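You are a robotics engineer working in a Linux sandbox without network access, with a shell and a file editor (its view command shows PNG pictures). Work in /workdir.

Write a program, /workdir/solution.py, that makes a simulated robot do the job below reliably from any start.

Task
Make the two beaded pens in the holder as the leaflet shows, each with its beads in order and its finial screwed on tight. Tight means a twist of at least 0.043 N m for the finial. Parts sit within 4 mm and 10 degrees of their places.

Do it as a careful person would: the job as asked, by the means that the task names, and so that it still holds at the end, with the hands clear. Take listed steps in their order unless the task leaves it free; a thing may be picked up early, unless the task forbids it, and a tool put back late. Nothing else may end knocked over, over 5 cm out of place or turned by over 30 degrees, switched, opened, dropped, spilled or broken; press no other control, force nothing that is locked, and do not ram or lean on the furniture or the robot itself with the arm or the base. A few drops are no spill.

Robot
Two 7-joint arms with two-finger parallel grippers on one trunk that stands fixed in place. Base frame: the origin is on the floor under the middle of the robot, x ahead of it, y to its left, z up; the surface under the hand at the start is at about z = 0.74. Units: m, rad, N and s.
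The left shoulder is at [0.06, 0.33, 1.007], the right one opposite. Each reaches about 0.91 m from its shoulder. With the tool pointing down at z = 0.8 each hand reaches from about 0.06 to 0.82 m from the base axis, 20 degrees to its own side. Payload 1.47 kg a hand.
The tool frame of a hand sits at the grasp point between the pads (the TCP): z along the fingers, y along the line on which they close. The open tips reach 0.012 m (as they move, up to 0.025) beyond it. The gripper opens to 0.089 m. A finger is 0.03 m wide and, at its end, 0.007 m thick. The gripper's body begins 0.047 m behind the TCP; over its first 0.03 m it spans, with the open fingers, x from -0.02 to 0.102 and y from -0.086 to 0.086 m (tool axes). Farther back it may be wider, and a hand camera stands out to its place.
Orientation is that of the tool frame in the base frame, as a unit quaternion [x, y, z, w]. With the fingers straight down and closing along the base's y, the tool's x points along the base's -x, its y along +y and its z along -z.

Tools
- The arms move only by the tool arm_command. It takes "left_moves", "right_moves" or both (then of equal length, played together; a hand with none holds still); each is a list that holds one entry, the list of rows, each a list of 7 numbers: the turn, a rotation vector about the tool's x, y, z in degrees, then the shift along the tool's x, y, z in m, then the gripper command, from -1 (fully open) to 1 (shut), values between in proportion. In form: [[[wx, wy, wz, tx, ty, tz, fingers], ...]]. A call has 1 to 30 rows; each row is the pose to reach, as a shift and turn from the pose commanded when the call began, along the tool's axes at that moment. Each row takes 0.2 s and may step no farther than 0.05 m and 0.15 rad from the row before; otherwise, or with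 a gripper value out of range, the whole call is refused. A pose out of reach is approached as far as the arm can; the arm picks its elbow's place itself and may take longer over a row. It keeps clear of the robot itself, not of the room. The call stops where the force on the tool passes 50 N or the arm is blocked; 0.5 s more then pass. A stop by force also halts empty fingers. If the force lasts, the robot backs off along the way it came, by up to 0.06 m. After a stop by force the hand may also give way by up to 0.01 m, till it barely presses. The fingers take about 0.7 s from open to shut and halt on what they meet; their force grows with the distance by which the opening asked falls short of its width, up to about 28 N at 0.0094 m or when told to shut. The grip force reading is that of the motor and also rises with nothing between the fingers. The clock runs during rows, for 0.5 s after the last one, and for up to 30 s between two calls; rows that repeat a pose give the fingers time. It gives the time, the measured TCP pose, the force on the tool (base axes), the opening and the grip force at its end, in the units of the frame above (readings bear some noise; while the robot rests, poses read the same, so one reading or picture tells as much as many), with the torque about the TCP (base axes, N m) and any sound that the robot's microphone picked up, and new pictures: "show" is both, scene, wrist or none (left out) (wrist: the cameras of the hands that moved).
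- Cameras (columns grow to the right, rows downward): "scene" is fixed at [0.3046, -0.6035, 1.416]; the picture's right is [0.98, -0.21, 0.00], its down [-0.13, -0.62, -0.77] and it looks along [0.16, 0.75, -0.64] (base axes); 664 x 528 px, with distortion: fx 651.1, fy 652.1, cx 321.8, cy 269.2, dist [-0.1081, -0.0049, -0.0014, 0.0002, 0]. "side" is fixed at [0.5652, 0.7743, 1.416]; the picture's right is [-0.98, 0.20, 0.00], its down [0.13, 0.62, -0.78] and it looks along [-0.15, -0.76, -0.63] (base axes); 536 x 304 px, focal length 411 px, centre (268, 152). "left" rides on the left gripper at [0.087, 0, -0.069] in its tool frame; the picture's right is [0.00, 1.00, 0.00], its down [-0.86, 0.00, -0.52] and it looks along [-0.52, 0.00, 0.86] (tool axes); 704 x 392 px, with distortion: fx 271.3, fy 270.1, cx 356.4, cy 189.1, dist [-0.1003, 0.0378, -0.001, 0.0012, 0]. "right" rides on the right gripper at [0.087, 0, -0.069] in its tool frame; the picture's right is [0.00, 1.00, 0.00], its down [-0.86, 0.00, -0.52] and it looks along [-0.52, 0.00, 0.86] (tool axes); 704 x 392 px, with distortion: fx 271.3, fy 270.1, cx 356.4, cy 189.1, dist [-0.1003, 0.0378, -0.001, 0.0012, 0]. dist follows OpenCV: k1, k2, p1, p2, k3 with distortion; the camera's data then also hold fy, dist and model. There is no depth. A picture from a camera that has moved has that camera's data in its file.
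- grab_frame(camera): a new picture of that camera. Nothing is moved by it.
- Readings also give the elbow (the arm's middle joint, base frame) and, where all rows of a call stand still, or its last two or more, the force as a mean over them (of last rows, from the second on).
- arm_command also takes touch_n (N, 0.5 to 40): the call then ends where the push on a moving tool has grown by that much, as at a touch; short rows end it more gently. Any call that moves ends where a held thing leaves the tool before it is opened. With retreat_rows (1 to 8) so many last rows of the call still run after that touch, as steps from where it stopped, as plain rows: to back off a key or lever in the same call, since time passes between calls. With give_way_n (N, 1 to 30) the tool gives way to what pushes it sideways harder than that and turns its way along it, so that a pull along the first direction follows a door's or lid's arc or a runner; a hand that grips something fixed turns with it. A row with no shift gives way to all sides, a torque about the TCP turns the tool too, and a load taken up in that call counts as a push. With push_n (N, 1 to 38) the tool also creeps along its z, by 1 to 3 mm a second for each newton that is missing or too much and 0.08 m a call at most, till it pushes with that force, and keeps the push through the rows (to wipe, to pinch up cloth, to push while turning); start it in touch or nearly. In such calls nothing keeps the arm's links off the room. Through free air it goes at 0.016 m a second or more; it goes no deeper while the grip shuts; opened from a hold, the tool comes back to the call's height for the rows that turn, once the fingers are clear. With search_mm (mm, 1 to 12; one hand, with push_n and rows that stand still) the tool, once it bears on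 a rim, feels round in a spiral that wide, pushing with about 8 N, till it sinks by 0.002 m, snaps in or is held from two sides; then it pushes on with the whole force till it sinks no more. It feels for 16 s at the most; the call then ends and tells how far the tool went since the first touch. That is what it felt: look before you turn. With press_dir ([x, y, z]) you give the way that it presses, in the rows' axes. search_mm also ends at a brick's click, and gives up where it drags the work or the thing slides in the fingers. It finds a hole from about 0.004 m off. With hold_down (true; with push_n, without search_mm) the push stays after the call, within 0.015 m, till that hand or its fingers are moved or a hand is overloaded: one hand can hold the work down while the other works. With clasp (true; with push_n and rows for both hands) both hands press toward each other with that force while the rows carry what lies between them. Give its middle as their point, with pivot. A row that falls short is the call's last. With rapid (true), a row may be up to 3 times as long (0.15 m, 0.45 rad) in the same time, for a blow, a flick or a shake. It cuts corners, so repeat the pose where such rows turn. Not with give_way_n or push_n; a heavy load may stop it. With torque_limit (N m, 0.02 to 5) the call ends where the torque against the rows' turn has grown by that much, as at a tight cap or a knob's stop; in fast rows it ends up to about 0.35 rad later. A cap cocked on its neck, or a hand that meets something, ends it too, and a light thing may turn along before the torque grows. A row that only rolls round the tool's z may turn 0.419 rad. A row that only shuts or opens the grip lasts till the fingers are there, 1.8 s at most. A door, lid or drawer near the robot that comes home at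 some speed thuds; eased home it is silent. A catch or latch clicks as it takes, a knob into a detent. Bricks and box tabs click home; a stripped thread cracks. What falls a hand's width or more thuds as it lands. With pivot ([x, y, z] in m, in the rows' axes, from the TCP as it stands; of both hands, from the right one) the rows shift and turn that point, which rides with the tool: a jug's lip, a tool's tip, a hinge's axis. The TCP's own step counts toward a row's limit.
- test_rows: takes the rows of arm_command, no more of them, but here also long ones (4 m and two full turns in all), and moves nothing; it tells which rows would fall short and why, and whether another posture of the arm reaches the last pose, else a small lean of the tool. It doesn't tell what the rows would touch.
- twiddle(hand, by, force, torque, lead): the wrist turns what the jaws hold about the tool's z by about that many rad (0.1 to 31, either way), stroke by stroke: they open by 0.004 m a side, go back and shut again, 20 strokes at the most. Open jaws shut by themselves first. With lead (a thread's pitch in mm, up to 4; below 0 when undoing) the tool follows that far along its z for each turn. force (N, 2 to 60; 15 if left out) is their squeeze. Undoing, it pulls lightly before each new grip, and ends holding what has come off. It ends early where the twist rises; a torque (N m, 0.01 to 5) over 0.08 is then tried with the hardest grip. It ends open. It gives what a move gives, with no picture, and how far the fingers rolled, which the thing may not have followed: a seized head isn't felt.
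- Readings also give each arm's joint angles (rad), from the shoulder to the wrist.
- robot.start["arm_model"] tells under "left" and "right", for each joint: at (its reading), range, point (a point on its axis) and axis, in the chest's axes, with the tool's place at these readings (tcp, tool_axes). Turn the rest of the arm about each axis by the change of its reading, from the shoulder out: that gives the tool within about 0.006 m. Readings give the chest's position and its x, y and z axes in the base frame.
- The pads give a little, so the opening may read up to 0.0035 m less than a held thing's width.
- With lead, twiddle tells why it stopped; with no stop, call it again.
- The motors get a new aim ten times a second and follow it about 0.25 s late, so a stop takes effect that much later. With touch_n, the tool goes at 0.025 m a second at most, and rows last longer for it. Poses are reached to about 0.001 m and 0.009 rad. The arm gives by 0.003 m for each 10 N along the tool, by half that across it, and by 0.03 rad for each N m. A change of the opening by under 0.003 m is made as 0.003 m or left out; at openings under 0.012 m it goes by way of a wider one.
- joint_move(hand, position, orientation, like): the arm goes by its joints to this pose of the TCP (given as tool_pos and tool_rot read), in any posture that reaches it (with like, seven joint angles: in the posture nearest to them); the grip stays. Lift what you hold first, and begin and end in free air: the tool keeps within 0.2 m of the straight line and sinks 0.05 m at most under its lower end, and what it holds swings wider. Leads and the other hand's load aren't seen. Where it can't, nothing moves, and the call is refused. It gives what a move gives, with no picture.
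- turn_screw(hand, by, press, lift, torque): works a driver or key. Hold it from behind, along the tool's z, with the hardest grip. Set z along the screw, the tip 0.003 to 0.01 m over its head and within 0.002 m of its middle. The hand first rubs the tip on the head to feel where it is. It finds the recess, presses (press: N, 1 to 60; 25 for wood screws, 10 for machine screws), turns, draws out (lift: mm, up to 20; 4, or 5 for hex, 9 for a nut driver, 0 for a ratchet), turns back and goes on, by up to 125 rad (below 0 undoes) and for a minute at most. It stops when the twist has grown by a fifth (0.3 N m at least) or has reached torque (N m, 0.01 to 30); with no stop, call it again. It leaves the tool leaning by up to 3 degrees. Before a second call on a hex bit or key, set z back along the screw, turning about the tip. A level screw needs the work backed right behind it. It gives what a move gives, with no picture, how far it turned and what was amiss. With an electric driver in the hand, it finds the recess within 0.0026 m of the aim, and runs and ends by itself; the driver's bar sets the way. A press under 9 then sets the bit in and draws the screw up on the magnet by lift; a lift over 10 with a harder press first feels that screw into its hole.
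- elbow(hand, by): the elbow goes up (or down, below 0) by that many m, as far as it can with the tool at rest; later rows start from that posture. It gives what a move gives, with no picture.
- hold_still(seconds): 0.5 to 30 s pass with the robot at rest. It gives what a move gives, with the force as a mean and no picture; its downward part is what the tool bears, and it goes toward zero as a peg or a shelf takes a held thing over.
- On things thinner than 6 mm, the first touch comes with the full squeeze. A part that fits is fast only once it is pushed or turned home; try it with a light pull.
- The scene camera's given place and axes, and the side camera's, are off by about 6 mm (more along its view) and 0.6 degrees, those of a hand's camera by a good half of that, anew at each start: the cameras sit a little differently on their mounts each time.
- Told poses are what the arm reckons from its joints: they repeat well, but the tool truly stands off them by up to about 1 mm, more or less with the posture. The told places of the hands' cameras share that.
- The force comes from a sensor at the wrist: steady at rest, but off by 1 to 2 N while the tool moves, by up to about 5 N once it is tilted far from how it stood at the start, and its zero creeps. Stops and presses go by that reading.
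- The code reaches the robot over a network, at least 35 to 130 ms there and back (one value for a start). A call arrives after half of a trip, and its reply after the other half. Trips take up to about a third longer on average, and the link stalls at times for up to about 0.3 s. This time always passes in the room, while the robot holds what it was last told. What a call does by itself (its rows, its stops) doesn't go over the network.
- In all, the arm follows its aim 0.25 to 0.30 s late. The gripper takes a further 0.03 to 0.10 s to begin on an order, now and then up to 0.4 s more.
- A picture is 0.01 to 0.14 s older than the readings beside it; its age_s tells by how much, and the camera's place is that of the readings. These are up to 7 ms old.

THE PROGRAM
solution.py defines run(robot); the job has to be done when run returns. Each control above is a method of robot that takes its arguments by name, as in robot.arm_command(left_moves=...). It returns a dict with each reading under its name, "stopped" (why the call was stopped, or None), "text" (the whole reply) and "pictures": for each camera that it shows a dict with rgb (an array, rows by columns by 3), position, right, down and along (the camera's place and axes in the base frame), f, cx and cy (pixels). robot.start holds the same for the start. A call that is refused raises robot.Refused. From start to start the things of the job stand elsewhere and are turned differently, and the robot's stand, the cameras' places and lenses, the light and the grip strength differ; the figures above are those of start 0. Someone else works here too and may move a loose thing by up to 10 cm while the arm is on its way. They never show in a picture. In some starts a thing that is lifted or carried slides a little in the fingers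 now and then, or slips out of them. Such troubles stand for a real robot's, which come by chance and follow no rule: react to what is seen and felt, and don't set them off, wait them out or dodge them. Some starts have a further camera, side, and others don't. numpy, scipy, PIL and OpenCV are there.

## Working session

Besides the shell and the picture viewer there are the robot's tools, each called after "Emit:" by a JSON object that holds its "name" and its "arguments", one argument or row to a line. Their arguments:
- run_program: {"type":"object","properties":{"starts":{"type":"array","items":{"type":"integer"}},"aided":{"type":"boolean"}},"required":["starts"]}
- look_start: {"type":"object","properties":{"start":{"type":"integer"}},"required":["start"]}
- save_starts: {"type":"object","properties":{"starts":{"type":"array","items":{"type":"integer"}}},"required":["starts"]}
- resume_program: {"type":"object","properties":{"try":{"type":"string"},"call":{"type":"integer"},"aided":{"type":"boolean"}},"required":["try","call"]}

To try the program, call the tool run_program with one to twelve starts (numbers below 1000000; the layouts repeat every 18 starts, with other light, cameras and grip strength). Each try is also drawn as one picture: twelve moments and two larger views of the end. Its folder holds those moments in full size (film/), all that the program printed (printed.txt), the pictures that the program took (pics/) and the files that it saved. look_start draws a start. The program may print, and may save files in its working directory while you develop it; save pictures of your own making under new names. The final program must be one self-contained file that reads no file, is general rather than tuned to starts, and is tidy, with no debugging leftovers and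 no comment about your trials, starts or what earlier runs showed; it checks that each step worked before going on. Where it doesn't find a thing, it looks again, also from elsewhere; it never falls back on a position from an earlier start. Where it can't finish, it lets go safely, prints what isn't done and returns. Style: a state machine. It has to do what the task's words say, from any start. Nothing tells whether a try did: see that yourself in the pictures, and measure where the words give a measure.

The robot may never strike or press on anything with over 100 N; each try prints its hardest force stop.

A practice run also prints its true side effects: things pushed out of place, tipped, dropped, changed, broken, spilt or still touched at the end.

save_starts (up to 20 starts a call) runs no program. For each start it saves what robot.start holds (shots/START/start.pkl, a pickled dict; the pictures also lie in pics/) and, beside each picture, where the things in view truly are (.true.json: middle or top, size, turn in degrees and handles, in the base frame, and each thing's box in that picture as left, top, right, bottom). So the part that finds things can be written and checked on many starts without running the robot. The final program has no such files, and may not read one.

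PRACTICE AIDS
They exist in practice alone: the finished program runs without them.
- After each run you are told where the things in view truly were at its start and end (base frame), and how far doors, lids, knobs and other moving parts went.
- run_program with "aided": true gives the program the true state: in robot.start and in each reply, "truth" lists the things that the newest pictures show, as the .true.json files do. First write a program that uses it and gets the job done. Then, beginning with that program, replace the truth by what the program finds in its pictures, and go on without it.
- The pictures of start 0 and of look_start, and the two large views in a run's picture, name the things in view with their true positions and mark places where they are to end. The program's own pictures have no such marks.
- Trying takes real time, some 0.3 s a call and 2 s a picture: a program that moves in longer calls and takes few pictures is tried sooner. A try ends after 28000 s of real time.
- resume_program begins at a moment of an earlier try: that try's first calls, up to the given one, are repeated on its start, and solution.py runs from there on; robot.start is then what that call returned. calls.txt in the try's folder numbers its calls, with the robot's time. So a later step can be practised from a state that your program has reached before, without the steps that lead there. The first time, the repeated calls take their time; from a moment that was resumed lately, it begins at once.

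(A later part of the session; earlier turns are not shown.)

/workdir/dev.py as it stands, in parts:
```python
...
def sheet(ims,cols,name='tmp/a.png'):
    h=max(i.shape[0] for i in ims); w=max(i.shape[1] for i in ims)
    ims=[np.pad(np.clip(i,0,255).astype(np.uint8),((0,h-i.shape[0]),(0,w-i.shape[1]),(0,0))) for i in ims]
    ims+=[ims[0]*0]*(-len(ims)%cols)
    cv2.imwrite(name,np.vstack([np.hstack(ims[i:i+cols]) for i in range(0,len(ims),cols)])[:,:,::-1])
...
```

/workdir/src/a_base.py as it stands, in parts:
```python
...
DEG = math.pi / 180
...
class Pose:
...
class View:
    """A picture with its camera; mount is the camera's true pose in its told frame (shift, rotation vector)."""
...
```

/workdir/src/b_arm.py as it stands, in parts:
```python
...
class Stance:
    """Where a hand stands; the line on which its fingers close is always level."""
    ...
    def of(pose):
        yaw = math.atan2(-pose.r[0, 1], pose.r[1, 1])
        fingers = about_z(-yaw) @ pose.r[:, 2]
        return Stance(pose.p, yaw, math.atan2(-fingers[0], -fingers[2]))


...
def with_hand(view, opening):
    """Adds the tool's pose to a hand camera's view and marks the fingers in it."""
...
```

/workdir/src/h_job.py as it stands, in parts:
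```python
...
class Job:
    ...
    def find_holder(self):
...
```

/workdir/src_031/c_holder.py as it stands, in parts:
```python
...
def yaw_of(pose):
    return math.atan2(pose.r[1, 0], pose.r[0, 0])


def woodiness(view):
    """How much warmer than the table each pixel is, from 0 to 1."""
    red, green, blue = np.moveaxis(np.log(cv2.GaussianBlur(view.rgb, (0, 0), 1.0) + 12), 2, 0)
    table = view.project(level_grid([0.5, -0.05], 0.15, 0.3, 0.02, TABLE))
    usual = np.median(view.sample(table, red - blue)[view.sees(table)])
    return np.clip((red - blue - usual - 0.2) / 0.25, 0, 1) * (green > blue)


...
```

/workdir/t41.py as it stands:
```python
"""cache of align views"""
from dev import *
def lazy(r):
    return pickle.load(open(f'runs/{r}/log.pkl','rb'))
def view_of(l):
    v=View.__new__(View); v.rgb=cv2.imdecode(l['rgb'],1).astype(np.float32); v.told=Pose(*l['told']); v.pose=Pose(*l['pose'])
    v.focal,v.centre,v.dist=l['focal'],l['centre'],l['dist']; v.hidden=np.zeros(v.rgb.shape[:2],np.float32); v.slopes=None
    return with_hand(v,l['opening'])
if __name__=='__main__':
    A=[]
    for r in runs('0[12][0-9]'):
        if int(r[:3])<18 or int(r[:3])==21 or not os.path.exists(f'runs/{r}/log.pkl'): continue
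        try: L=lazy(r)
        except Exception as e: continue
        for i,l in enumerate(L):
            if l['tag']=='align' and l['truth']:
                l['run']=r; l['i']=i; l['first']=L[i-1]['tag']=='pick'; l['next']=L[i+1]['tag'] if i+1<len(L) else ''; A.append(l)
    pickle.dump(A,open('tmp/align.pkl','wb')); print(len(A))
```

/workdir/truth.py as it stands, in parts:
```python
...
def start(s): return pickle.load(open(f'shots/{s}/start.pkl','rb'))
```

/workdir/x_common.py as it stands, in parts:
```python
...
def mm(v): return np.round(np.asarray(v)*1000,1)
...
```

Emit:
{"name": "run_program", "arguments": {
  "starts": [107,108,109,110,111,112,113,114,115,116,117,118],
  "aided": true
}}

```text
start 107: the program ran to its end; ended at 957 s after 399 calls; force stops 0; side effects: none; picture: runs/032_start107/film.png
truly, at the start (base frame, m): pink pen barrel middle [0.634, 0.213, 0.745], turned -84.0 degrees; red round bead middle [0.557, 0.138, 0.747], turned -94.0 degrees; white disc bead middle [0.633, -0.266, 0.744], turned 114.0 degrees; orange hexagon bead middle [0.679, 0.159, 0.747], turned -91.0 degrees; pink disc bead middle [0.522, -0.075, 0.744], turned 78.0 degrees; yellow cube bead middle [0.748, -0.401, 0.747], turned -93.0 degrees; teal pen barrel middle [0.55, -0.214, 0.745], turned 78.0 degrees; green cube bead middle [0.433, 0.169, 0.747], turned -76.0 degrees; black disc bead middle [0.562, 0.06, 0.744], turned 106.0 degrees; blue round bead middle [0.456, 0.006, 0.747], turned 81.0 degrees; teal disc bead middle [0.746, -0.217, 0.744], turned -11.0 degrees; purple hexagon bead middle [0.751, -0.054, 0.747], turned -157.0 degrees; finial middle [0.751, 0.096, 0.748], turned 78.0 degrees; finial middle [0.613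, -0.175, 0.748], turned -91.0 degrees
truly, at the end (base frame, m): pink pen barrel middle [0.625, 0.041, 0.82], turned -92.0 degrees; red round bead middle [0.625, 0.04, 0.835], turned -84.0 degrees; white disc bead middle [0.625, 0.04, 0.846], turned 112.0 degrees; orange hexagon bead middle [0.625, 0.041, 0.857], turned -75.0 degrees; pink disc bead middle [0.625, 0.041, 0.869], turned 49.0 degrees; yellow cube bead middle [0.625, 0.041, 0.88], turned 33.0 degrees; teal pen barrel middle [0.625, -0.04, 0.82], turned 87.0 degrees; green cube bead middle [0.625, -0.039, 0.835], turned -95.0 degrees; black disc bead middle [0.625, -0.039, 0.846], turned 148.0 degrees; blue round bead middle [0.625, -0.039, 0.857], turned 33.0 degrees; teal disc bead middle [0.625, -0.039, 0.868], turned 31.0 degrees; purple hexagon bead middle [0.625, -0.039, 0.879], turned -93.0 degrees; finial middle [0.625, -0.039, 0.895], turned 91.0 degrees; finial middle [0.625, 0.041, 0.895], turned -109.0 degrees
miss 0 white discL not go onto the rod|miss 1 white discL not go onto the rod|miss 2 white discL not go onto the rod|miss 0 finialL not take on the rod|miss 1 finialL not take on the rod|miss 2 finialL not take on the rod|Both pens are made.

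start 108: the program ran to its end; ended at 848 s after 321 calls; force stops 0; side effects: none; picture: runs/032_start108/film.png
truly, at the start (base frame, m): pink pen barrel middle [0.42, 0.194, 0.745], turned -129.0 degrees; red round bead middle [0.463, 0.089, 0.747], turned 17.0 degrees; white disc bead middle [0.617, -0.054, 0.744], turned 9.0 degrees; orange hexagon bead middle [0.476, 0.327, 0.747], turned -93.0 degrees; pink disc bead middle [0.424, -0.124, 0.744], turned 143.0 degrees; yellow cube bead middle [0.696, -0.148, 0.747], turned 20.0 degrees; teal pen barrel middle [0.533, -0.096, 0.745], turned 65.0 degrees; green cube bead middle [0.427, 0.01, 0.747], turned 23.0 degrees; black disc bead middle [0.62, -0.012, 0.744], turned 34.0 degrees; blue round bead middle [0.546, 0.196, 0.747], turned 90.0 degrees; teal disc bead middle [0.361, 0.082, 0.744], turned -134.0 degrees; purple hexagon bead middle [0.377, 0.036, 0.747], turned -165.0 degrees; finial middle [0.5, 0.188, 0.748], turned 13.0 degrees; finial middle [0.658, -0.033, 0.748], turned -125.0 degrees
truly, at the end (base frame, m): pink pen barrel middle [0.525, 0.09, 0.82], turned -3.0 degrees; red round bead middle [0.526, 0.091, 0.835], turned 57.0 degrees; white disc bead middle [0.525, 0.089, 0.846], turned -29.0 degrees; orange hexagon bead middle [0.525, 0.089, 0.857], turned -101.0 degrees; pink disc bead middle [0.525, 0.089, 0.869], turned 176.0 degrees; yellow cube bead middle [0.525, 0.089, 0.88], turned 75.0 degrees; teal pen barrel middle [0.525, 0.01, 0.82], turned -2.0 degrees; green cube bead middle [0.524, 0.009, 0.835], turned 88.0 degrees; black disc bead middle [0.525, 0.009, 0.846], turned 89.0 degrees; blue round bead middle [0.525, 0.009, 0.857], turned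 120.0 degrees; teal disc bead middle [0.525, 0.009, 0.868], turned -94.0 degrees; purple hexagon bead middle [0.525, 0.009, 0.879], turned -155.0 degrees; finial middle [0.525, 0.09, 0.895], turned 40.0 degrees; finial middle [0.525, 0.01, 0.895], turned 172.0 degrees
Both pens are made.

start 109: the program ran to its end; ended at 1054 s after 449 calls; force stops 0; side effects: none; picture: runs/032_start109/film.png
truly, at the start (base frame, m): pink pen barrel middle [0.584, 0.16, 0.745], turned -63.0 degrees; red round bead middle [0.694, -0.146, 0.747], turned -58.0 degrees; white disc bead middle [0.38, -0.005, 0.744], turned -42.0 degrees; orange hexagon bead middle [0.633, 0.052, 0.747], turned 42.0 degrees; pink disc bead middle [0.583, -0.167, 0.744], turned -121.0 degrees; yellow cube bead middle [0.476, -0.147, 0.747], turned 3.0 degrees; teal pen barrel middle [0.513, -0.246, 0.745], turned 109.0 degrees; green cube bead middle [0.469, 0.215, 0.747], turned -150.0 degrees; black disc bead middle [0.661, -0.057, 0.744], turned 127.0 degrees; blue round bead middle [0.681, 0.231, 0.747], turned 119.0 degrees; teal disc bead middle [0.617, -0.239, 0.744], turned -74.0 degrees; purple hexagon bead middle [0.464, 0.095, 0.747], turned 153.0 degrees; finial middle [0.517, 0.081, 0.748], turned -89.0 degrees; finial middle [0.585, -0.074, 0.748], turned -83.0 degrees; leaflet middle [0.828, -0.02, 0.873], turned -92.0 degrees
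truly, at the end (base frame, m): pink pen barrel middle [0.525, -0.01, 0.82], turned -93.0 degrees; red round bead middle [0.524, -0.009, 0.835], turned 129.0 degrees; white disc bead middle [0.524, -0.009, 0.846], turned -94.0 degrees; orange hexagon bead middle [0.524, -0.009, 0.857], turned 85.0 degrees; pink disc bead middle [0.524, -0.009, 0.869], turned -132.0 degrees; yellow cube bead middle [0.524, -0.009, 0.88], turned 85.0 degrees; teal pen barrel middle [0.525, -0.09, 0.82], turned -3.0 degrees; green cube bead middle [0.525, -0.089, 0.835], turned 176.0 degrees; black disc bead middle [0.525, -0.089, 0.846], turned 62.0 degrees; blue round bead middle [0.525, -0.089, 0.857], turned 91.0 degrees; teal disc bead middle [0.525, -0.089, 0.868], turned -95.0 degrees; purple hexagon bead middle [0.525, -0.089, 0.879], turned 83.0 degrees; finial middle [0.525, -0.01, 0.895], turned -152.0 degrees; finial middle [0.525, -0.09, 0.895], turned -106.0 degrees
miss 0 pink barrelL not go into the hole|miss 1 pink barrelL not go into the hole|miss 2 pink barrelL not go into the hole|miss 3 pink barrelL not go into the hole|miss 4 pink barrelL not go into the hole|miss 5 pink barrelL not go into the hole|miss 6 pink barrelL not go into the hole|miss 7 pink barrelL not go into the hole|miss 8 pink barrelL not go into the hole|miss 9 pink barrelL not go into the hole|miss 10 pink barrelL not go into the hole|miss 11 pink barrelL not go into the hole|pink barrelL, insert: it does not go into the hole|mv pink barrelL [-1. 4.] 0.85 locate|miss 0 white discL es down beside the rod|miss 1 white discL not go onto the rod|miss 0 blue roundR es down beside the rod|miss 1 blue roundR not go onto the rod|Both pens are made.

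start 110: the program ran to its end; ended at 971 s after 379 calls; force stops 0; side effects: none; picture: runs/032_start110/film.png
truly, at the start (base frame, m): pink pen barrel middle [0.47, 0.107, 0.745], turned -93.0 degrees; red round bead middle [0.613, -0.146, 0.747], turned 24.0 degrees; white disc bead middle [0.525, 0.023, 0.744], turned -54.0 degrees; orange hexagon bead middle [0.529, 0.116, 0.747], turned -71.0 degrees; pink disc bead middle [0.462, -0.348, 0.744], turned 7.0 degrees; yellow cube bead middle [0.343, -0.048, 0.747], turned -28.0 degrees; teal pen barrel middle [0.598, -0.309, 0.745], turned 52.0 degrees; green cube bead middle [0.549, 0.163, 0.747], turned -121.0 degrees; black disc bead middle [0.652, -0.022, 0.744], turned 44.0 degrees; blue round bead middle [0.372, -0.194, 0.747], turned 32.0 degrees; teal disc bead middle [0.432, -0.145, 0.744], turned 119.0 degrees; purple hexagon bead middle [0.415, 0.013, 0.747], turned -104.0 degrees; finial middle [0.61, -0.216, 0.748], turned 126.0 degrees; finial middle [0.468, -0.021, 0.748], turned -140.0 degrees; leaflet middle [0.823, -0.109, 0.873], turned -84.0 degrees
truly, at the end (base frame, m): pink pen barrel middle [0.525, -0.06, 0.82], turned -3.0 degrees; red round bead middle [0.525, -0.059, 0.835], turned -11.0 degrees; white disc bead middle [0.524, -0.06, 0.846], turned 3.0 degrees; orange hexagon bead middle [0.524, -0.06, 0.857], turned -34.0 degrees; pink disc bead middle [0.524, -0.059, 0.869], turned 5.0 degrees; yellow cube bead middle [0.524, -0.06, 0.88], turned -4.0 degrees; teal pen barrel middle [0.525, -0.14, 0.82], turned -4.0 degrees; green cube bead middle [0.525, -0.14, 0.835], turned 175.0 degrees; black disc bead middle [0.525, -0.14, 0.846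], turned 11.0 degrees; blue round bead middle [0.525, -0.14, 0.857], turned 87.0 degrees; teal disc bead middle [0.525, -0.14, 0.868], turned 158.0 degrees; purple hexagon bead middle [0.525, -0.14, 0.879], turned -154.0 degrees; finial middle [0.525, -0.06, 0.895], turned 107.0 degrees; finial middle [0.525, -0.14, 0.895], turned -144.0 degrees
[arm_command stopped: stopped in row 2 (right hand): the held thing left the tool; the commanded pos|black discR, pick: the right hand did not arrive (stopped in row 2 (right hand): the held thing left|mv black discR [-60.3.] 0.55 search|mv black discR [-1. -2.] 0.55 locate|mv black discR [-2. 4.] 0.79 locate|Both pens are made.

start 111: the program ran to its end; ended at 975 s after 387 calls; force stops 0; side effects: none; picture: runs/032_start111/film.png
truly, at the start (base frame, m): pink pen barrel middle [0.456, 0.123, 0.745], turned -93.0 degrees; red round bead middle [0.324, 0.049, 0.747], turned 179.0 degrees; white disc bead middle [0.398, -0.052, 0.744], turned -55.0 degrees; orange hexagon bead middle [0.614, 0.026, 0.747], turned 42.0 degrees; pink disc bead middle [0.571, -0.115, 0.744], turned -102.0 degrees; yellow cube bead middle [0.587, -0.207, 0.747], turned 26.0 degrees; teal pen barrel middle [0.42, -0.197, 0.745], turned 120.0 degrees; green cube bead middle [0.626, -0.048, 0.747], turned 126.0 degrees; black disc bead middle [0.573, 0.097, 0.744], turned 71.0 degrees; blue round bead middle [0.69, 0.015, 0.747], turned 122.0 degrees; teal disc bead middle [0.693, -0.036, 0.744], turned 15.0 degrees; purple hexagon bead middle [0.452, -0.041, 0.747], turned 75.0 degrees; finial middle [0.622, -0.092, 0.748], turned -101.0 degrees; finial middle [0.565, 0.047, 0.748], turned 99.0 degrees
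truly, at the end (base frame, m): pink pen barrel middle [0.525, -0.01, 0.82], turned -2.0 degrees; red round bead middle [0.526, -0.01, 0.835], turned 120.0 degrees; white disc bead middle [0.525, -0.011, 0.846], turned -14.0 degrees; orange hexagon bead middle [0.525, -0.011, 0.857], turned 26.0 degrees; pink disc bead middle [0.525, -0.01, 0.869], turned -123.0 degrees; yellow cube bead middle [0.525, -0.01, 0.88], turned 87.0 degrees; teal pen barrel middle [0.525, -0.09, 0.82], turned -2.0 degrees; green cube bead middle [0.525, -0.09, 0.835], turned 177.0 degrees; black disc bead middle [0.525, -0.091, 0.846], turned 97.0 degrees; blue round bead middle [0.526, -0.09, 0.857], turned -75.0 degrees; teal disc bead middle [0.526, -0.091, 0.868], turned 81.0 degrees; purple hexagon bead middle [0.526, -0.09, 0.879], turned -92.0 degrees; finial middle [0.525, -0.011, 0.895], turned -96.0 degrees; finial middle [0.526, -0.09, 0.895], turned -173.0 degrees
gone finialL locate|[arm_command stopped: stopped in row 24 (right hand): the held thing left the tool; the commanded po|teal discR, align: the right hand did not arrive (stopped in row 24 (right hand): the held thing lef|teal discR, verify: it is not in its place|mv teal discR [192. -66.] 0.76 search|mv finialL [ 64. -74.] 0.66 locate|teal discR, pick: the left hand did not arrive (it fell short)|mv teal discR [-2. 13.] 0.79 locate|Both pens are made.

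start 112: the program ran to its end; ended at 878 s after 348 calls; force stops 0; side effects: none; picture: runs/032_start112/film.png
truly, at the start (base frame, m): pink pen barrel middle [0.438, 0.105, 0.745], turned -104.0 degrees; red round bead middle [0.48, 0.215, 0.747], turned -177.0 degrees; white disc bead middle [0.532, -0.316, 0.744], turned -17.0 degrees; orange hexagon bead middle [0.595, 0.13, 0.747], turned 174.0 degrees; pink disc bead middle [0.784, -0.321, 0.744], turned -4.0 degrees; yellow cube bead middle [0.423, -0.167, 0.747], turned -120.0 degrees; teal pen barrel middle [0.6, -0.248, 0.745], turned 94.0 degrees; green cube bead middle [0.474, 0.001, 0.747], turned -125.0 degrees; black disc bead middle [0.533, -0.37, 0.744], turned 105.0 degrees; blue round bead middle [0.662, -0.203, 0.747], turned -137.0 degrees; teal disc bead middle [0.684, -0.123, 0.744], turned 81.0 degrees; purple hexagon bead middle [0.618, 0.2, 0.747], turned 128.0 degrees; finial middle [0.648, -0.096, 0.748], turned -5.0 degrees; finial middle [0.72, -0.053, 0.748], turned -144.0 degrees
truly, at the end (base frame, m): pink pen barrel middle [0.575, -0.01, 0.82], turned 87.0 degrees; red round bead middle [0.575, -0.009, 0.835], turned -149.0 degrees; white disc bead middle [0.575, -0.009, 0.846], turned -5.0 degrees; orange hexagon bead middle [0.575, -0.009, 0.857], turned -137.0 degrees; pink disc bead middle [0.575, -0.009, 0.869], turned 5.0 degrees; yellow cube bead middle [0.575, -0.009, 0.88], turned -76.0 degrees; teal pen barrel middle [0.575, -0.09, 0.82], turned -3.0 degrees; green cube bead middle [0.574, -0.089, 0.835], turned 177.0 degrees; black disc bead middle [0.575, -0.089, 0.846], turned 100.0 degrees; blue round bead middle [0.575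, -0.089, 0.857], turned -158.0 degrees; teal disc bead middle [0.575, -0.089, 0.868], turned 80.0 degrees; purple hexagon bead middle [0.575, -0.089, 0.879], turned 149.0 degrees; finial middle [0.575, -0.009, 0.895], turned -37.0 degrees; finial middle [0.575, -0.089, 0.895], turned -177.0 degrees
miss 0 pink barrelL not go into the hole|miss 0 finialL not take on the rod|miss 1 finialL not take on the rod|miss 2 finialL not take on the rod|Both pens are made.

start 113: the program ran to its end; ended at 854 s after 322 calls; force stops 0; side effects: none; picture: runs/032_start113/film.png
truly, at the start (base frame, m): pink pen barrel middle [0.522, 0.253, 0.745], turned -86.0 degrees; red round bead middle [0.62, 0.246, 0.747], turned 6.0 degrees; white disc bead middle [0.558, 0.083, 0.744], turned 97.0 degrees; orange hexagon bead middle [0.448, 0.047, 0.747], turned 120.0 degrees; pink disc bead middle [0.569, -0.155, 0.744], turned 77.0 degrees; yellow cube bead middle [0.643, -0.225, 0.747], turned 115.0 degrees; teal pen barrel middle [0.504, -0.197, 0.745], turned 88.0 degrees; green cube bead middle [0.687, -0.001, 0.747], turned 146.0 degrees; black disc bead middle [0.423, -0.01, 0.744], turned -20.0 degrees; blue round bead middle [0.662, 0.374, 0.747], turned 127.0 degrees; teal disc bead middle [0.425, -0.128, 0.744], turned -83.0 degrees; purple hexagon bead middle [0.598, -0.057, 0.747], turned -32.0 degrees; finial middle [0.617, 0.382, 0.748], turned -94.0 degrees; finial middle [0.604, 0.204, 0.748], turned 129.0 degrees
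truly, at the end (base frame, m): pink pen barrel middle [0.525, 0.09, 0.82], turned -3.0 degrees; red round bead middle [0.524, 0.091, 0.835], turned 16.0 degrees; white disc bead middle [0.524, 0.091, 0.846], turned 124.0 degrees; orange hexagon bead middle [0.524, 0.091, 0.857], turned -92.0 degrees; pink disc bead middle [0.524, 0.091, 0.869], turned 58.0 degrees; yellow cube bead middle [0.525, 0.091, 0.88], turned -174.0 degrees; teal pen barrel middle [0.525, 0.01, 0.82], turned -3.0 degrees; green cube bead middle [0.524, 0.01, 0.835], turned 87.0 degrees; black disc bead middle [0.524, 0.01, 0.846], turned 18.0 degrees; blue round bead middle [0.525, 0.01, 0.857], turned 123.0 degrees; teal disc bead middle [0.525, 0.01, 0.868], turned -42.0 degrees; purple hexagon bead middle [0.525, 0.01, 0.879], turned -33.0 degrees; finial middle [0.525, 0.09, 0.895], turned -97.0 degrees; finial middle [0.525, 0.01, 0.895], turned 141.0 degrees
weak finialL 0.3|Both pens are made.

start 114: the program ran to its end; ended at 852 s after 342 calls; force stops 0; side effects: none; picture: runs/032_start114/film.png
truly, at the start (base frame, m): pink pen barrel middle [0.488, 0.082, 0.745], turned -97.0 degrees; red round bead middle [0.484, -0.043, 0.747], turned -14.0 degrees; white disc bead middle [0.499, -0.401, 0.744], turned 1.0 degrees; orange hexagon bead middle [0.316, 0.008, 0.747], turned -75.0 degrees; pink disc bead middle [0.394, -0.379, 0.744], turned 138.0 degrees; yellow cube bead middle [0.701, -0.171, 0.747], turned 168.0 degrees; teal pen barrel middle [0.606, -0.247, 0.745], turned 114.0 degrees; green cube bead middle [0.666, 0.04, 0.747], turned 50.0 degrees; black disc bead middle [0.392, -0.203, 0.744], turned 140.0 degrees; blue round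 bead middle [0.596, -0.045, 0.747], turned -57.0 degrees; teal disc bead middle [0.478, -0.444, 0.744], turned -16.0 degrees; purple hexagon bead middle [0.465, 0.21, 0.747], turned 66.0 degrees; finial middle [0.718, 0.017, 0.748], turned -1.0 degrees; finial middle [0.587, -0.148, 0.748], turned -83.0 degrees
truly, at the end (base frame, m): pink pen barrel middle [0.525, -0.11, 0.82], turned -3.0 degrees; red round bead middle [0.524, -0.109, 0.835], turned -17.0 degrees; white disc bead middle [0.524, -0.109, 0.846], turned 16.0 degrees; orange hexagon bead middle [0.524, -0.109, 0.857], turned -151.0 degrees; pink disc bead middle [0.525, -0.109, 0.869], turned 152.0 degrees; yellow cube bead middle [0.524, -0.109, 0.88], turned 88.0 degrees; teal pen barrel middle [0.525, -0.19, 0.82], turned -3.0 degrees; green cube bead middle [0.525, -0.189, 0.835], turned 87.0 degrees; black disc bead middle [0.525, -0.189, 0.846], turned 123.0 degrees; blue round bead middle [0.525, -0.189, 0.857], turned -90.0 degrees; teal disc bead middle [0.525, -0.189, 0.868], turned -4.0 degrees; purple hexagon bead middle [0.526, -0.189, 0.879], turned 29.0 degrees; finial middle [0.525, -0.109, 0.895], turned -33.0 degrees; finial middle [0.525, -0.19, 0.895], turned -103.0 degrees
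Both pens are made.

start 115: the program ran to its end; ended at 867 s after 330 calls; force stops 0; side effects: none; picture: runs/032_start115/film.png
truly, at the start (base frame, m): pink pen barrel middle [0.543, 0.245, 0.745], turned -123.0 degrees; red round bead middle [0.628, 0.203, 0.747], turned -139.0 degrees; white disc bead middle [0.659, 0.051, 0.744], turned 22.0 degrees; orange hexagon bead middle [0.388, 0.038, 0.747], turned -76.0 degrees; pink disc bead middle [0.625, 0.005, 0.744], turned 38.0 degrees; yellow cube bead middle [0.482, -0.22, 0.747], turned -110.0 degrees; teal pen barrel middle [0.589, -0.08, 0.745], turned 88.0 degrees; green cube bead middle [0.513, 0.144, 0.747], turned -139.0 degrees; black disc bead middle [0.447, 0.158, 0.744], turned -9.0 degrees; blue round bead middle [0.595, 0.072, 0.747], turned -27.0 degrees; teal disc bead middle [0.427, -0.161, 0.744], turned 119.0 degrees; purple hexagon bead middle [0.697, 0.334, 0.747], turned 52.0 degrees; finial middle [0.466, -0.017, 0.748], turned 175.0 degrees; finial middle [0.563, -0.303, 0.748], turned -151.0 degrees
truly, at the end (base frame, m): pink pen barrel middle [0.525, 0.04, 0.82], turned -4.0 degrees; red round bead middle [0.526, 0.04, 0.835], turned -129.0 degrees; white disc bead middle [0.524, 0.04, 0.846], turned 63.0 degrees; orange hexagon bead middle [0.525, 0.04, 0.857], turned -35.0 degrees; pink disc bead middle [0.525, 0.04, 0.869], turned 63.0 degrees; yellow cube bead middle [0.525, 0.04, 0.88], turned -93.0 degrees; teal pen barrel middle [0.525, -0.04, 0.82], turned -3.0 degrees; green cube bead middle [0.526, -0.04, 0.835], turned 176.0 degrees; black disc bead middle [0.525, -0.041, 0.846], turned 16.0 degrees; blue round bead middle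 [0.525, -0.04, 0.857], turned -16.0 degrees; teal disc bead middle [0.525, -0.04, 0.868], turned 176.0 degrees; purple hexagon bead middle [0.525, -0.04, 0.879], turned 27.0 degrees; finial middle [0.525, -0.04, 0.895], turned 126.0 degrees; finial middle [0.525, 0.04, 0.895], turned -156.0 degrees
weak finialL 0.35|pink barrelL, align: it cannot be brought to its place|gone pink barrelL pick|gone pink barrelL pick|Both pens are made.

start 116: the program ran to its end; ended at 879 s after 350 calls; force stops 0; side effects: none; picture: runs/032_start116/film.png
truly, at the start (base frame, m): pink pen barrel middle [0.44, 0.202, 0.745], turned -84.0 degrees; red round bead middle [0.643, 0.212, 0.747], turned -40.0 degrees; white disc bead middle [0.725, 0.006, 0.744], turned 36.0 degrees; orange hexagon bead middle [0.523, 0.088, 0.747], turned -44.0 degrees; pink disc bead middle [0.639, 0.164, 0.744], turned 142.0 degrees; yellow cube bead middle [0.403, 0.015, 0.747], turned -26.0 degrees; teal pen barrel middle [0.569, -0.222, 0.745], turned 109.0 degrees; green cube bead middle [0.593, 0.134, 0.747], turned -110.0 degrees; black disc bead middle [0.608, -0.03, 0.744], turned 41.0 degrees; blue round bead middle [0.646, -0.102, 0.747], turned 167.0 degrees; teal disc bead middle [0.486, -0.089, 0.744], turned 66.0 degrees; purple hexagon bead middle [0.685, 0.225, 0.747], turned -13.0 degrees; finial middle [0.723, 0.148, 0.748], turned 27.0 degrees; finial middle [0.462, -0.187, 0.748], turned 20.0 degrees
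truly, at the end (base frame, m): pink pen barrel middle [0.575, 0.04, 0.82], turned -3.0 degrees; white disc bead middle [0.575, 0.04, 0.846], turned 21.0 degrees; orange hexagon bead middle [0.575, 0.039, 0.857], turned -28.0 degrees; pink disc bead middle [0.575, 0.04, 0.869], turned 164.0 degrees; yellow cube bead middle [0.575, 0.039, 0.88], turned 4.0 degrees; teal pen barrel middle [0.575, -0.04, 0.82], turned -2.0 degrees; green cube bead middle [0.574, -0.04, 0.835], turned -95.0 degrees; black disc bead middle [0.575, -0.04, 0.846], turned 20.0 degrees; blue round bead middle [0.575, -0.04, 0.857], turned 162.0 degrees; teal disc bead middle [0.575, -0.04, 0.868], turned 87.0 degrees; purple hexagon bead middle [0.575, -0.04, 0.879], turned -39.0 degrees; finial middle [0.576, -0.04, 0.895], turned 69.0 degrees; finial middle [0.575, 0.04, 0.895], turned 2.0 degrees
slid orange hexagonL [-1.6 0. -1.3]|Both pens are made.

start 117: the program ran to its end; ended at 51 s after 36 calls; force stops 0; side effects: none; picture: runs/032_start117/film.png
truly, at the start (base frame, m): pink pen barrel middle [0.562, 0.207, 0.745], turned -57.0 degrees; red round bead middle [0.682, 0.043, 0.747], turned -139.0 degrees; white disc bead middle [0.618, 0.092, 0.744], turned 69.0 degrees; orange hexagon bead middle [0.639, 0.293, 0.747], turned -90.0 degrees; pink disc bead middle [0.384, -0.091, 0.744], turned -34.0 degrees; yellow cube bead middle [0.726, -0.071, 0.747], turned 167.0 degrees; teal pen barrel middle [0.567, -0.202, 0.745], turned 85.0 degrees; green cube bead middle [0.479, 0.1, 0.747], turned 2.0 degrees; black disc bead middle [0.495, -0.161, 0.744], turned -165.0 degrees; blue round bead middle [0.724, -0.153, 0.747], turned 41.0 degrees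; teal disc bead middle [0.458, -0.228, 0.744], turned 78.0 degrees; purple hexagon bead middle [0.457, 0.059, 0.747], turned -155.0 degrees; finial middle [0.737, -0.026, 0.748], turned -140.0 degrees; finial middle [0.38, -0.001, 0.748], turned 52.0 degrees
truly, at the end (base frame, m): pink pen barrel middle [0.562, 0.207, 0.745], turned -57.0 degrees; red round bead middle [0.682, 0.043, 0.747], turned -139.0 degrees; white disc bead middle [0.618, 0.092, 0.744], turned 69.0 degrees; orange hexagon bead middle [0.639, 0.293, 0.747], turned -90.0 degrees; pink disc bead middle [0.384, -0.091, 0.744], turned -34.0 degrees; yellow cube bead middle [0.726, -0.071, 0.747], turned 167.0 degrees; teal pen barrel middle [0.567, -0.202, 0.745], turned 85.0 degrees; green cube bead middle [0.479, 0.1, 0.747], turned 2.0 degrees; black disc bead middle [0.495, -0.161, 0.744], turned -165.0 degrees; blue round bead middle [0.724, -0.153, 0.747], turned 41.0 degrees; teal disc bead middle [0.458, -0.228, 0.744], turned 78.0 degrees; purple hexagon bead middle [0.457, 0.059, 0.747], turned -155.0 degrees; finial middle [0.737, -0.026, 0.748], turned -140.0 degrees; finial middle [0.38, -0.001, 0.748], turned 52.0 degrees
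survey, calibrate: the left hand did not arrive (it fell short)|survey, find holder: the left hand did not arrive (it fell short)|survey, find holder: the left hand did not arrive (it fell short)|survey, find holder: the left hand did not arrive (it fell short)|survey, find holder: the left hand did not arrive (it fell short)|survey, find holder: the left hand did not arrive (it fell short)|survey, find holder: the left hand did not arrive (it fell short)|survey, find holder: the left hand did not arrive (it fell short)|survey, find holder: the left hand did not arrive (it fell short)|survey, find holder: the left hand did not arrive (it fell short)|survey, find holder: the left hand did not arrive (it fell short)|survey, find holder: the left hand did not arrive (it fell short)|survey, find holder: the left hand did not arrive (it fell short)|survey, find holder: the left hand did not arrive (it fell short)|survey, find holder: the left hand did not arrive (it fell short)|survey, find holder: the left hand did not arrive (it fell short)|survey, find holder: the left hand did not arrive (it fell short)|survey, find holder: the left hand did not arrive (it fell short)|survey, finish: the left hand did not arrive (it fell short)|Not done: pink barrelL, teal barrelR, green cubeR, red roundL, black discR, white discL, blue roundR

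start 118: the program ran to its end; ended at 902 s after 359 calls; force stops 0; side effects: none; picture: runs/032_start118/film.png
truly, at the start (base frame, m): pink pen barrel middle [0.619, 0.124, 0.745], turned -62.0 degrees; red round bead middle [0.707, -0.181, 0.747], turned -80.0 degrees; white disc bead middle [0.637, -0.35, 0.744], turned 81.0 degrees; orange hexagon bead middle [0.419, 0.063, 0.747], turned -18.0 degrees; pink disc bead middle [0.659, -0.224, 0.744], turned 180.0 degrees; yellow cube bead middle [0.547, -0.183, 0.747], turned -71.0 degrees; teal pen barrel middle [0.445, -0.249, 0.745], turned 118.0 degrees; green cube bead middle [0.726, -0.083, 0.747], turned 113.0 degrees; black disc bead middle [0.507, 0.017, 0.744], turned -78.0 degrees; blue round bead middle [0.776, -0.269, 0.747], turned -102.0 degrees; teal disc bead middle [0.603, -0.18, 0.744], turned 108.0 degrees; purple hexagon bead middle [0.584, 0.004, 0.747], turned -148.0 degrees; finial middle [0.535, -0.08, 0.748], turned 8.0 degrees; finial middle [0.709, -0.145, 0.748], turned -137.0 degrees
truly, at the end (base frame, m): pink pen barrel middle [0.625, -0.06, 0.82], turned 86.0 degrees; orange hexagon bead middle [0.625, -0.059, 0.857], turned -94.0 degrees; teal pen barrel middle [0.625, -0.14, 0.82], turned 88.0 degrees; green cube bead middle [0.625, -0.139, 0.835], turned 178.0 degrees; black disc bead middle [0.626, -0.139, 0.846], turned -127.0 degrees; blue round bead middle [0.626, -0.139, 0.857], turned -100.0 degrees; teal disc bead middle [0.626, -0.139, 0.868], turned 92.0 degrees; purple hexagon bead middle [0.626, -0.139, 0.879], turned 155.0 degrees; finial middle [0.625, -0.139, 0.895], turned -39.0 degrees
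miss 0 pink barrelL not go into the hole|Both pens are made.
```

```bash
cd /workdir; head -30 runs/032_start117/out.txt | cut -c1-200; cut -c1-330 runs/032_start117/calls.txt | head -24
```

```text
# find_holder None right 0 pic 0 call 0
# calibrate None right 0 pic 0 call 0
   [joint_move] [-0.52 -0.62 -0.    2.41 -0.    1.35 -1.92]
survey, calibrate: the left hand did not arrive (it fell short)
# recover None left 30 pic 7 call 18
# find_holder None left 30 pic 7 call 18
survey, find holder: the left hand did not arrive (it fell short)
# recover None left 31 pic 7 call 19
# find_holder None left 31 pic 7 call 19
survey, find holder: the left hand did not arrive (it fell short)
# recover None left 32 pic 7 call 20
# find_holder None left 32 pic 7 call 20
survey, find holder: the left hand did not arrive (it fell short)
# recover None left 34 pic 7 call 21
# find_holder None left 34 pic 7 call 21
survey, find holder: the left hand did not arrive (it fell short)
# recover None left 35 pic 7 call 22
# find_holder None left 35 pic 7 call 22
survey, find holder: the left hand did not arrive (it fell short)
# recover None left 36 pic 7 call 23
# find_holder None left 36 pic 7 call 23
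survey, find holder: the left hand did not arrive (it fell short)
# recover None left 37 pic 7 call 24
# find_holder None left 37 pic 7 call 24
survey, find holder: the left hand did not arrive (it fell short)
# recover None left 38 pic 7 call 25
# find_holder None left 38 pic 7 call 25
survey, find holder: the left hand did not arrive (it fell short)
# recover None left 39 pic 7 call 26
# find_holder None left 39 pic 7 call 26
1 2.0 s arm_command
2 4.9 s joint_move
3 6.3 s arm_command
4 11.2 s arm_command
5 11.3 s grab_frame
6 13.7 s arm_command
7 13.8 s grab_frame
8 15.8 s arm_command
9 15.9 s grab_frame
10 18.3 s arm_command
11 18.3 s grab_frame
12 23.1 s arm_command
13 23.1 s grab_frame
14 25.8 s arm_command
15 25.8 s grab_frame
16 28.7 s arm_command
17 28.7 s grab_frame
18 30.2 s arm_command
19 31.3 s arm_command
20 32.5 s arm_command
21 33.6 s arm_command
22 34.8 s arm_command
23 36.0 s arm_command
24 37.1 s arm_command
```

View /workdir/runs/032_start117/film.png

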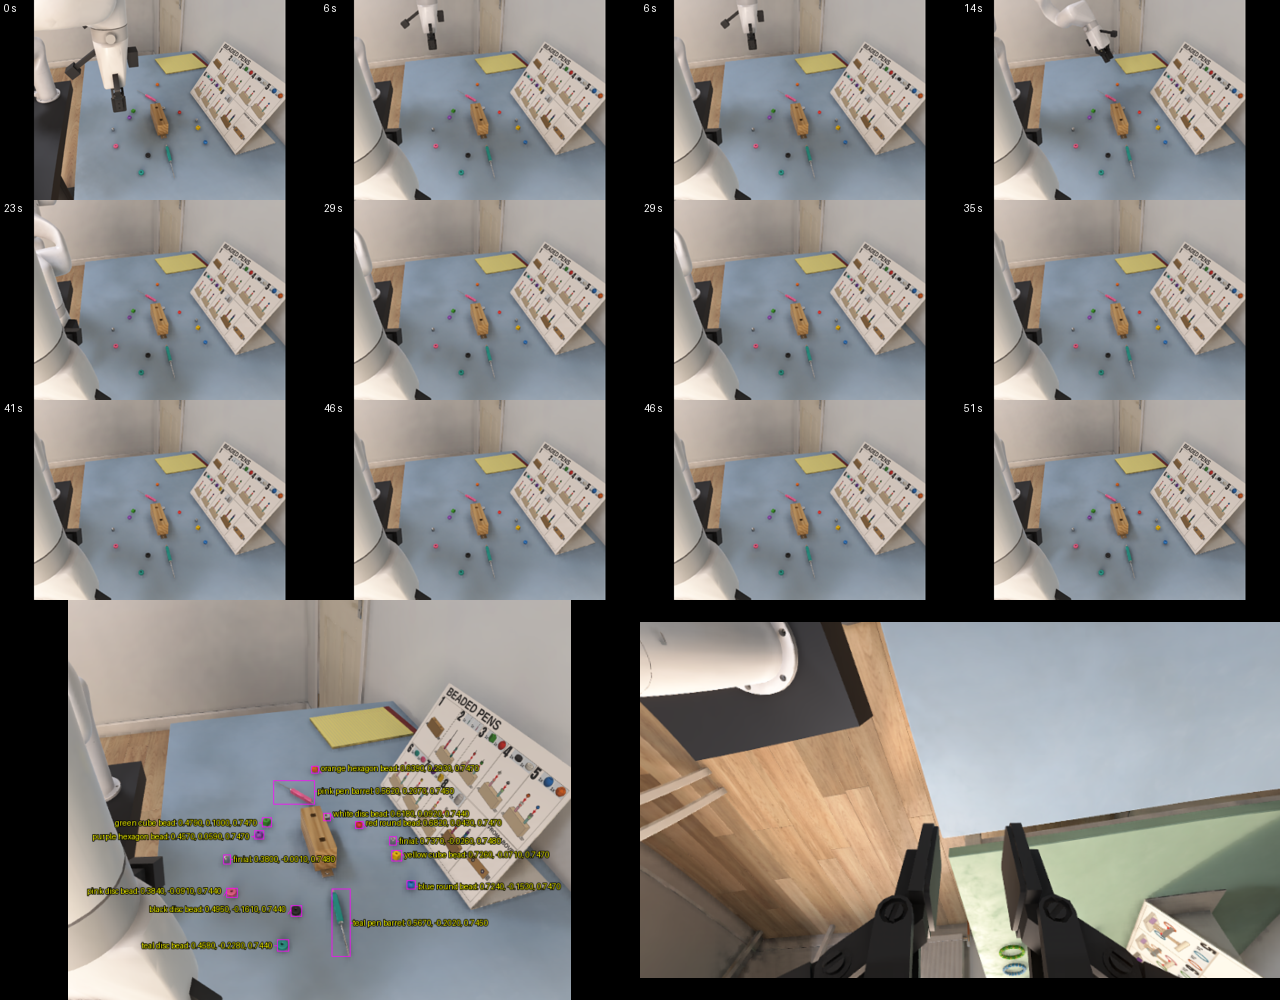

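Emit:
{"name": "save_starts", "arguments": {
  "starts": [117,107,109,111,115]
}}

```text
shots/117: start.pkl, pics/000_scene.true.json, pics/000_right.true.json, pics/000_left.true.json, pics/000_side.true.json
shots/107: start.pkl, pics/000_scene.true.json, pics/000_right.true.json, pics/000_left.true.json, pics/000_side.true.json
shots/109: start.pkl, pics/000_scene.true.json, pics/000_right.true.json, pics/000_left.true.json, pics/000_side.true.json
shots/111: start.pkl, pics/000_scene.true.json, pics/000_right.true.json, pics/000_left.true.json, pics/000_side.true.json
shots/115: start.pkl, pics/000_scene.true.json, pics/000_right.true.json, pics/000_left.true.json, pics/000_side.true.json
```

```bash
cd /workdir; cat truth.py | head -20; cat > t60.py <<'E'
from dev import *
for n in map(int,sys.argv[1:]):
    st=start(n); views=[View(st['pictures']['scene'])]+[with_hand(View(st['pictures'][a]),st[a+'_grip_width']) for a in('left','right')]
    h,a=find_holder(views); print(n,mm(h.p),round(yaw_of(h)/DEG),round(a,2))
    sheet([v.rgb for v in views]+[np.dstack([woodiness(v)*255]*3) for v in views],3)
E
python t60.py 117; python - <<'E'
from t41 import *
for l in lazy('032_start117'): print(mm(l['tool'][0]),np.round(Stance.of(Pose(*l['tool'])).yaw/DEG))
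E
```

```text
import json,glob,pickle,numpy as np
def truth(s):
    d={}
    for f in glob.glob(f'shots/{s}/pics/*.true.json'):
        for t in json.load(open(f))['things']:
            k=(t['name'],tuple(t['centre']))
            d[k]=t
    return list(d.values())
def start(s): return pickle.load(open(f'shots/{s}/start.pkl','rb'))
117 [ 240. -202.  740.] 0 0.51
[351.6 310.7 914.2] 140.0
[589.2 306.2 913.9] 144.0
[604.1 102.3 914.2] 124.0
[377.6 109.7 914.3] 111.0
[ 246.  -203.1  876.5] -16.0
[ 298.4 -264.   953.2] 49.0
[ 201.2 -199.3  871.5] 119.0
```

View /workdir/tmp/a.png

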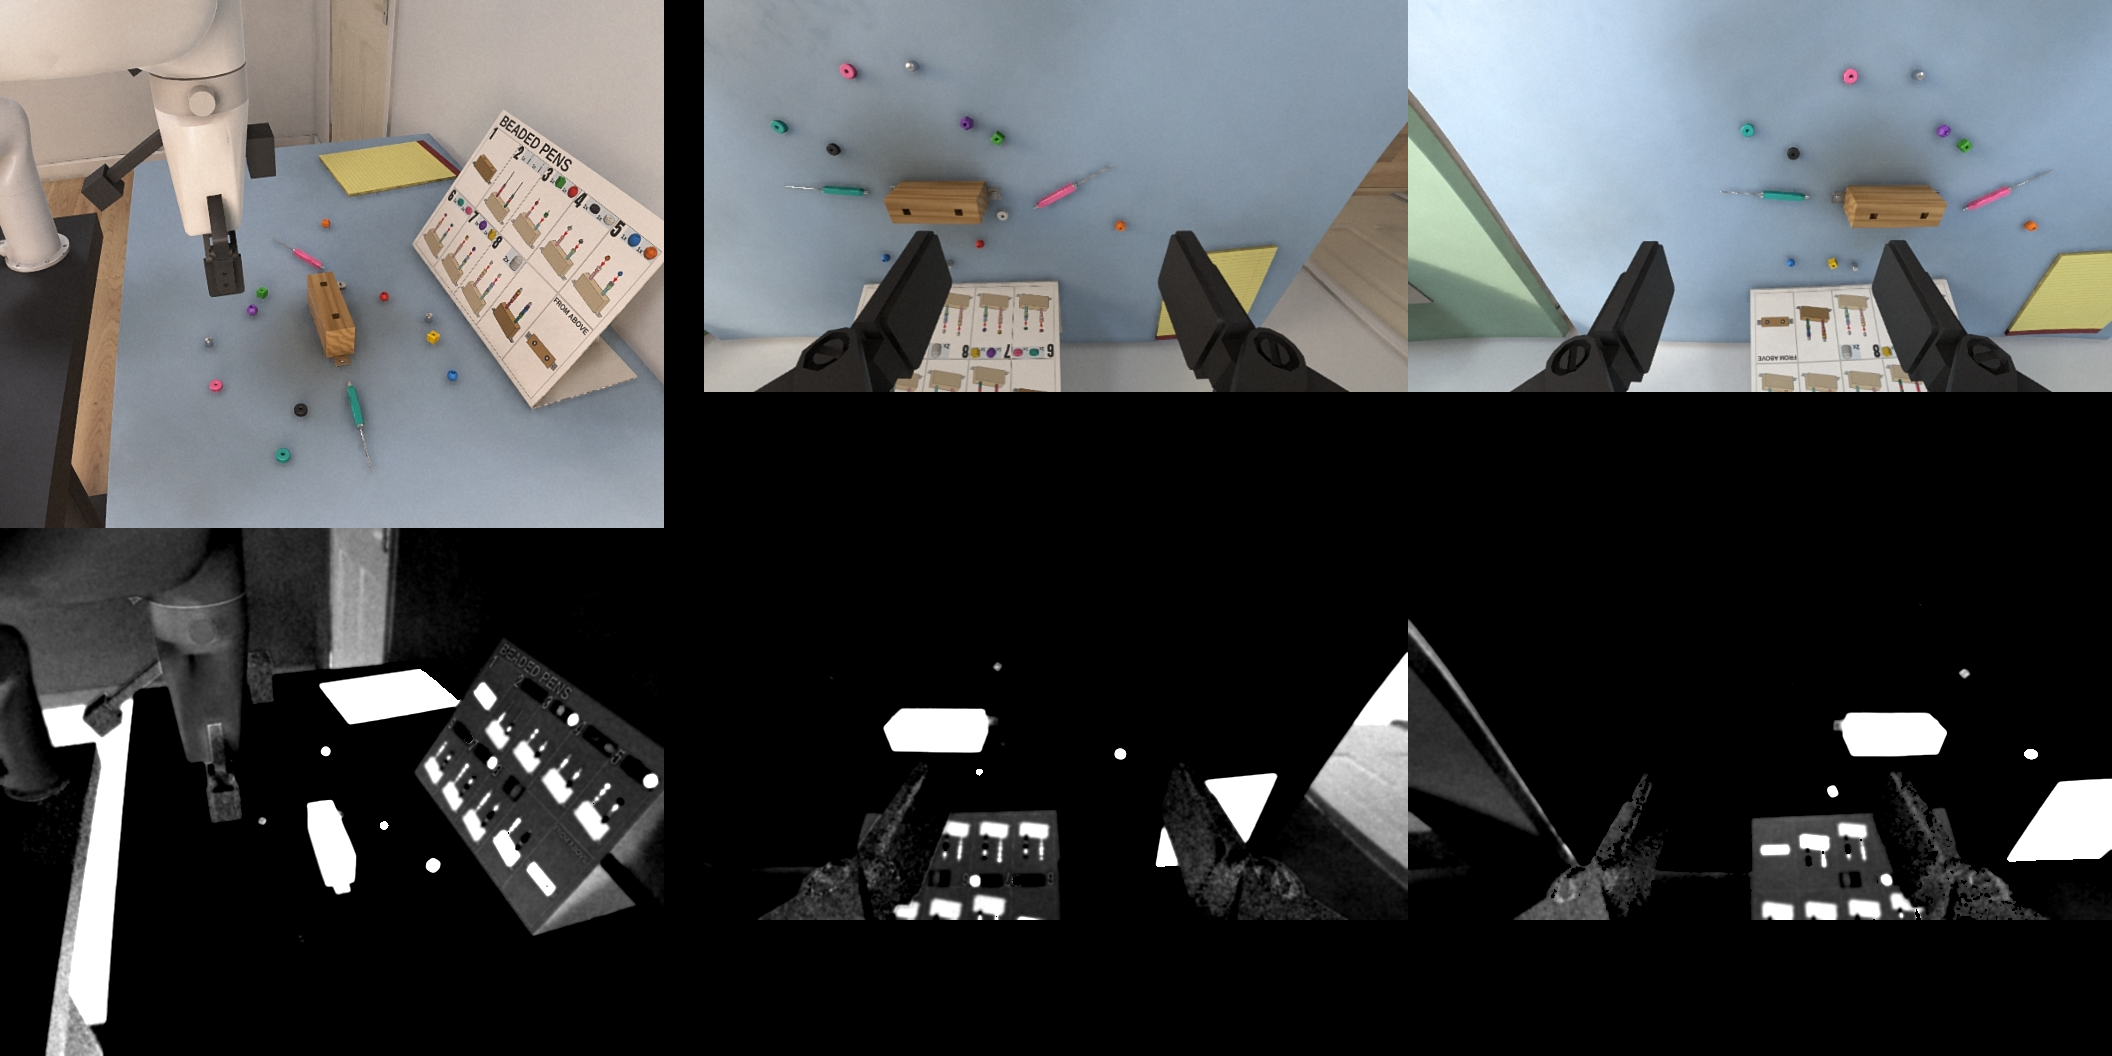

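```bash
cd /workdir; grep -n -B12 -A14 "fell short" runs/032_start111/out.txt | cut -c1-170; echo; grep -n -B5 -A22 "cannot be brought" runs/032_start115/out.txt | cut -c1-170
```

```text
99-# recover teal disc (right pen) right 384 pic 54 call 206
100-# verify teal disc (right pen) right 384 pic 54 call 207
101-teal disc (right pen), verify: it is not in its place
102-# recover teal disc (right pen) right 388 pic 56 call 210
103-# choose teal disc (right pen) right 388 pic 56 call 210
104-# search teal disc (right pen) right 388 pic 56 call 210
105-moved teal disc (right pen) [192. -66.] 0.76 search
106-# locate teal disc (right pen) right 396 pic 58 call 214
107-   [joint_move] [ 0.64  0.5  -0.19  1.4  -0.48  1.13  1.45]
108-moved chrome finial (left pen) [ 64. -74.] 0.66 locate
109-# inspect teal disc (right pen) right 404 pic 59 call 218
110-# pick teal disc (right pen) right 418 pic 65 call 229
111:teal disc (right pen), pick: the left hand did not arrive (it fell short)
112-# recover teal disc (right pen) left 436 pic 66 call 235
113-# choose teal disc (right pen) left 439 pic 66 call 237
114-# locate teal disc (right pen) left 439 pic 66 call 237
115-moved teal disc (right pen) [-2. 13.] 0.79 locate
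116-# inspect teal disc (right pen) right 449 pic 67 call 240
117-# pick teal disc (right pen) right 464 pic 73 call 251
118-# set_aside teal disc (right pen) right 473 pic 74 call 257
119-# choose teal disc (right pen) right 482 pic 74 call 262
120-# locate teal disc (right pen) right 482 pic 74 call 262
121-   [joint_move] [ 0.01  0.3   0.14  1.67  0.55  1.08 -1.54]
122-# pick teal disc (right pen) right 489 pic 75 call 266
123-# align teal disc (right pen) right 498 pic 76 call 272
124-# thread teal disc (right pen) right 500 pic 77 call 274
125-#  move [0.5 0.5 5.3] [ 0.1 -0.  -0.7] [-0.01  0.01  0.01] True 27.5

12-# choose chrome finial (right pen) right 109 pic 20 call 59
13-# locate pink barrel (left pen) right 109 pic 20 call 59
14-   [joint_move] [-0.52 -0.62 -0.    2.41  0.    1.35 -1.92]
15-# pick pink barrel (left pen) left 119 pic 21 call 64
16-# align pink barrel (left pen) left 131 pic 22 call 70
17:pink barrel (left pen), align: it cannot be brought to its place
18-# recover pink barrel (left pen) left 131 pic 22 call 70
19-# set_aside pink barrel (left pen) left 132 pic 22 call 71
20-# choose pink barrel (left pen) left 138 pic 22 call 76
21-# locate pink barrel (left pen) left 138 pic 22 call 76
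22-# pick pink barrel (left pen) left 141 pic 23 call 78
23-gone pink barrel (left pen) pick
24-# choose pink barrel (left pen) left 145 pic 24 call 80
25-# locate pink barrel (left pen) left 145 pic 24 call 80
26-# pick pink barrel (left pen) left 148 pic 25 call 82
27-gone pink barrel (left pen) pick
28-# align pink barrel (left pen) left 158 pic 26 call 88
29-# insert pink barrel (left pen) left 163 pic 27 call 90
30-#  move [ 0.1 -0.   8. ] [ 0.  -1.5  1.4] [ 0.12 -0.13 -0.16] True 40.0
31-#  move [ -0.9  -0.  -39.9] [ 2.2 -3.5  2.4] [ 0.06 -0.18 -0.12] True 40.0
32-#  move [-48.4  -0.2  -5.3] [ 0.3 -1.7  1.2] [ 0.14 -0.06 -0.19] True 40.0
33-# verify pink barrel (left pen) left 171 pic 27 call 94
34-# choose pink barrel (left pen) left 171 pic 28 call 95
35-# locate teal barrel (right pen) left 171 pic 28 call 95
36-# pick teal barrel (right pen) left 175 pic 29 call 97
37-# align teal barrel (right pen) right 193 pic 30 call 104
38-   [joint_move] [ 0.47 -0.24  0.24  2.34 -1.35  0.58  1.77]
39-# insert teal barrel (right pen) right 200 pic 31 call 108
```

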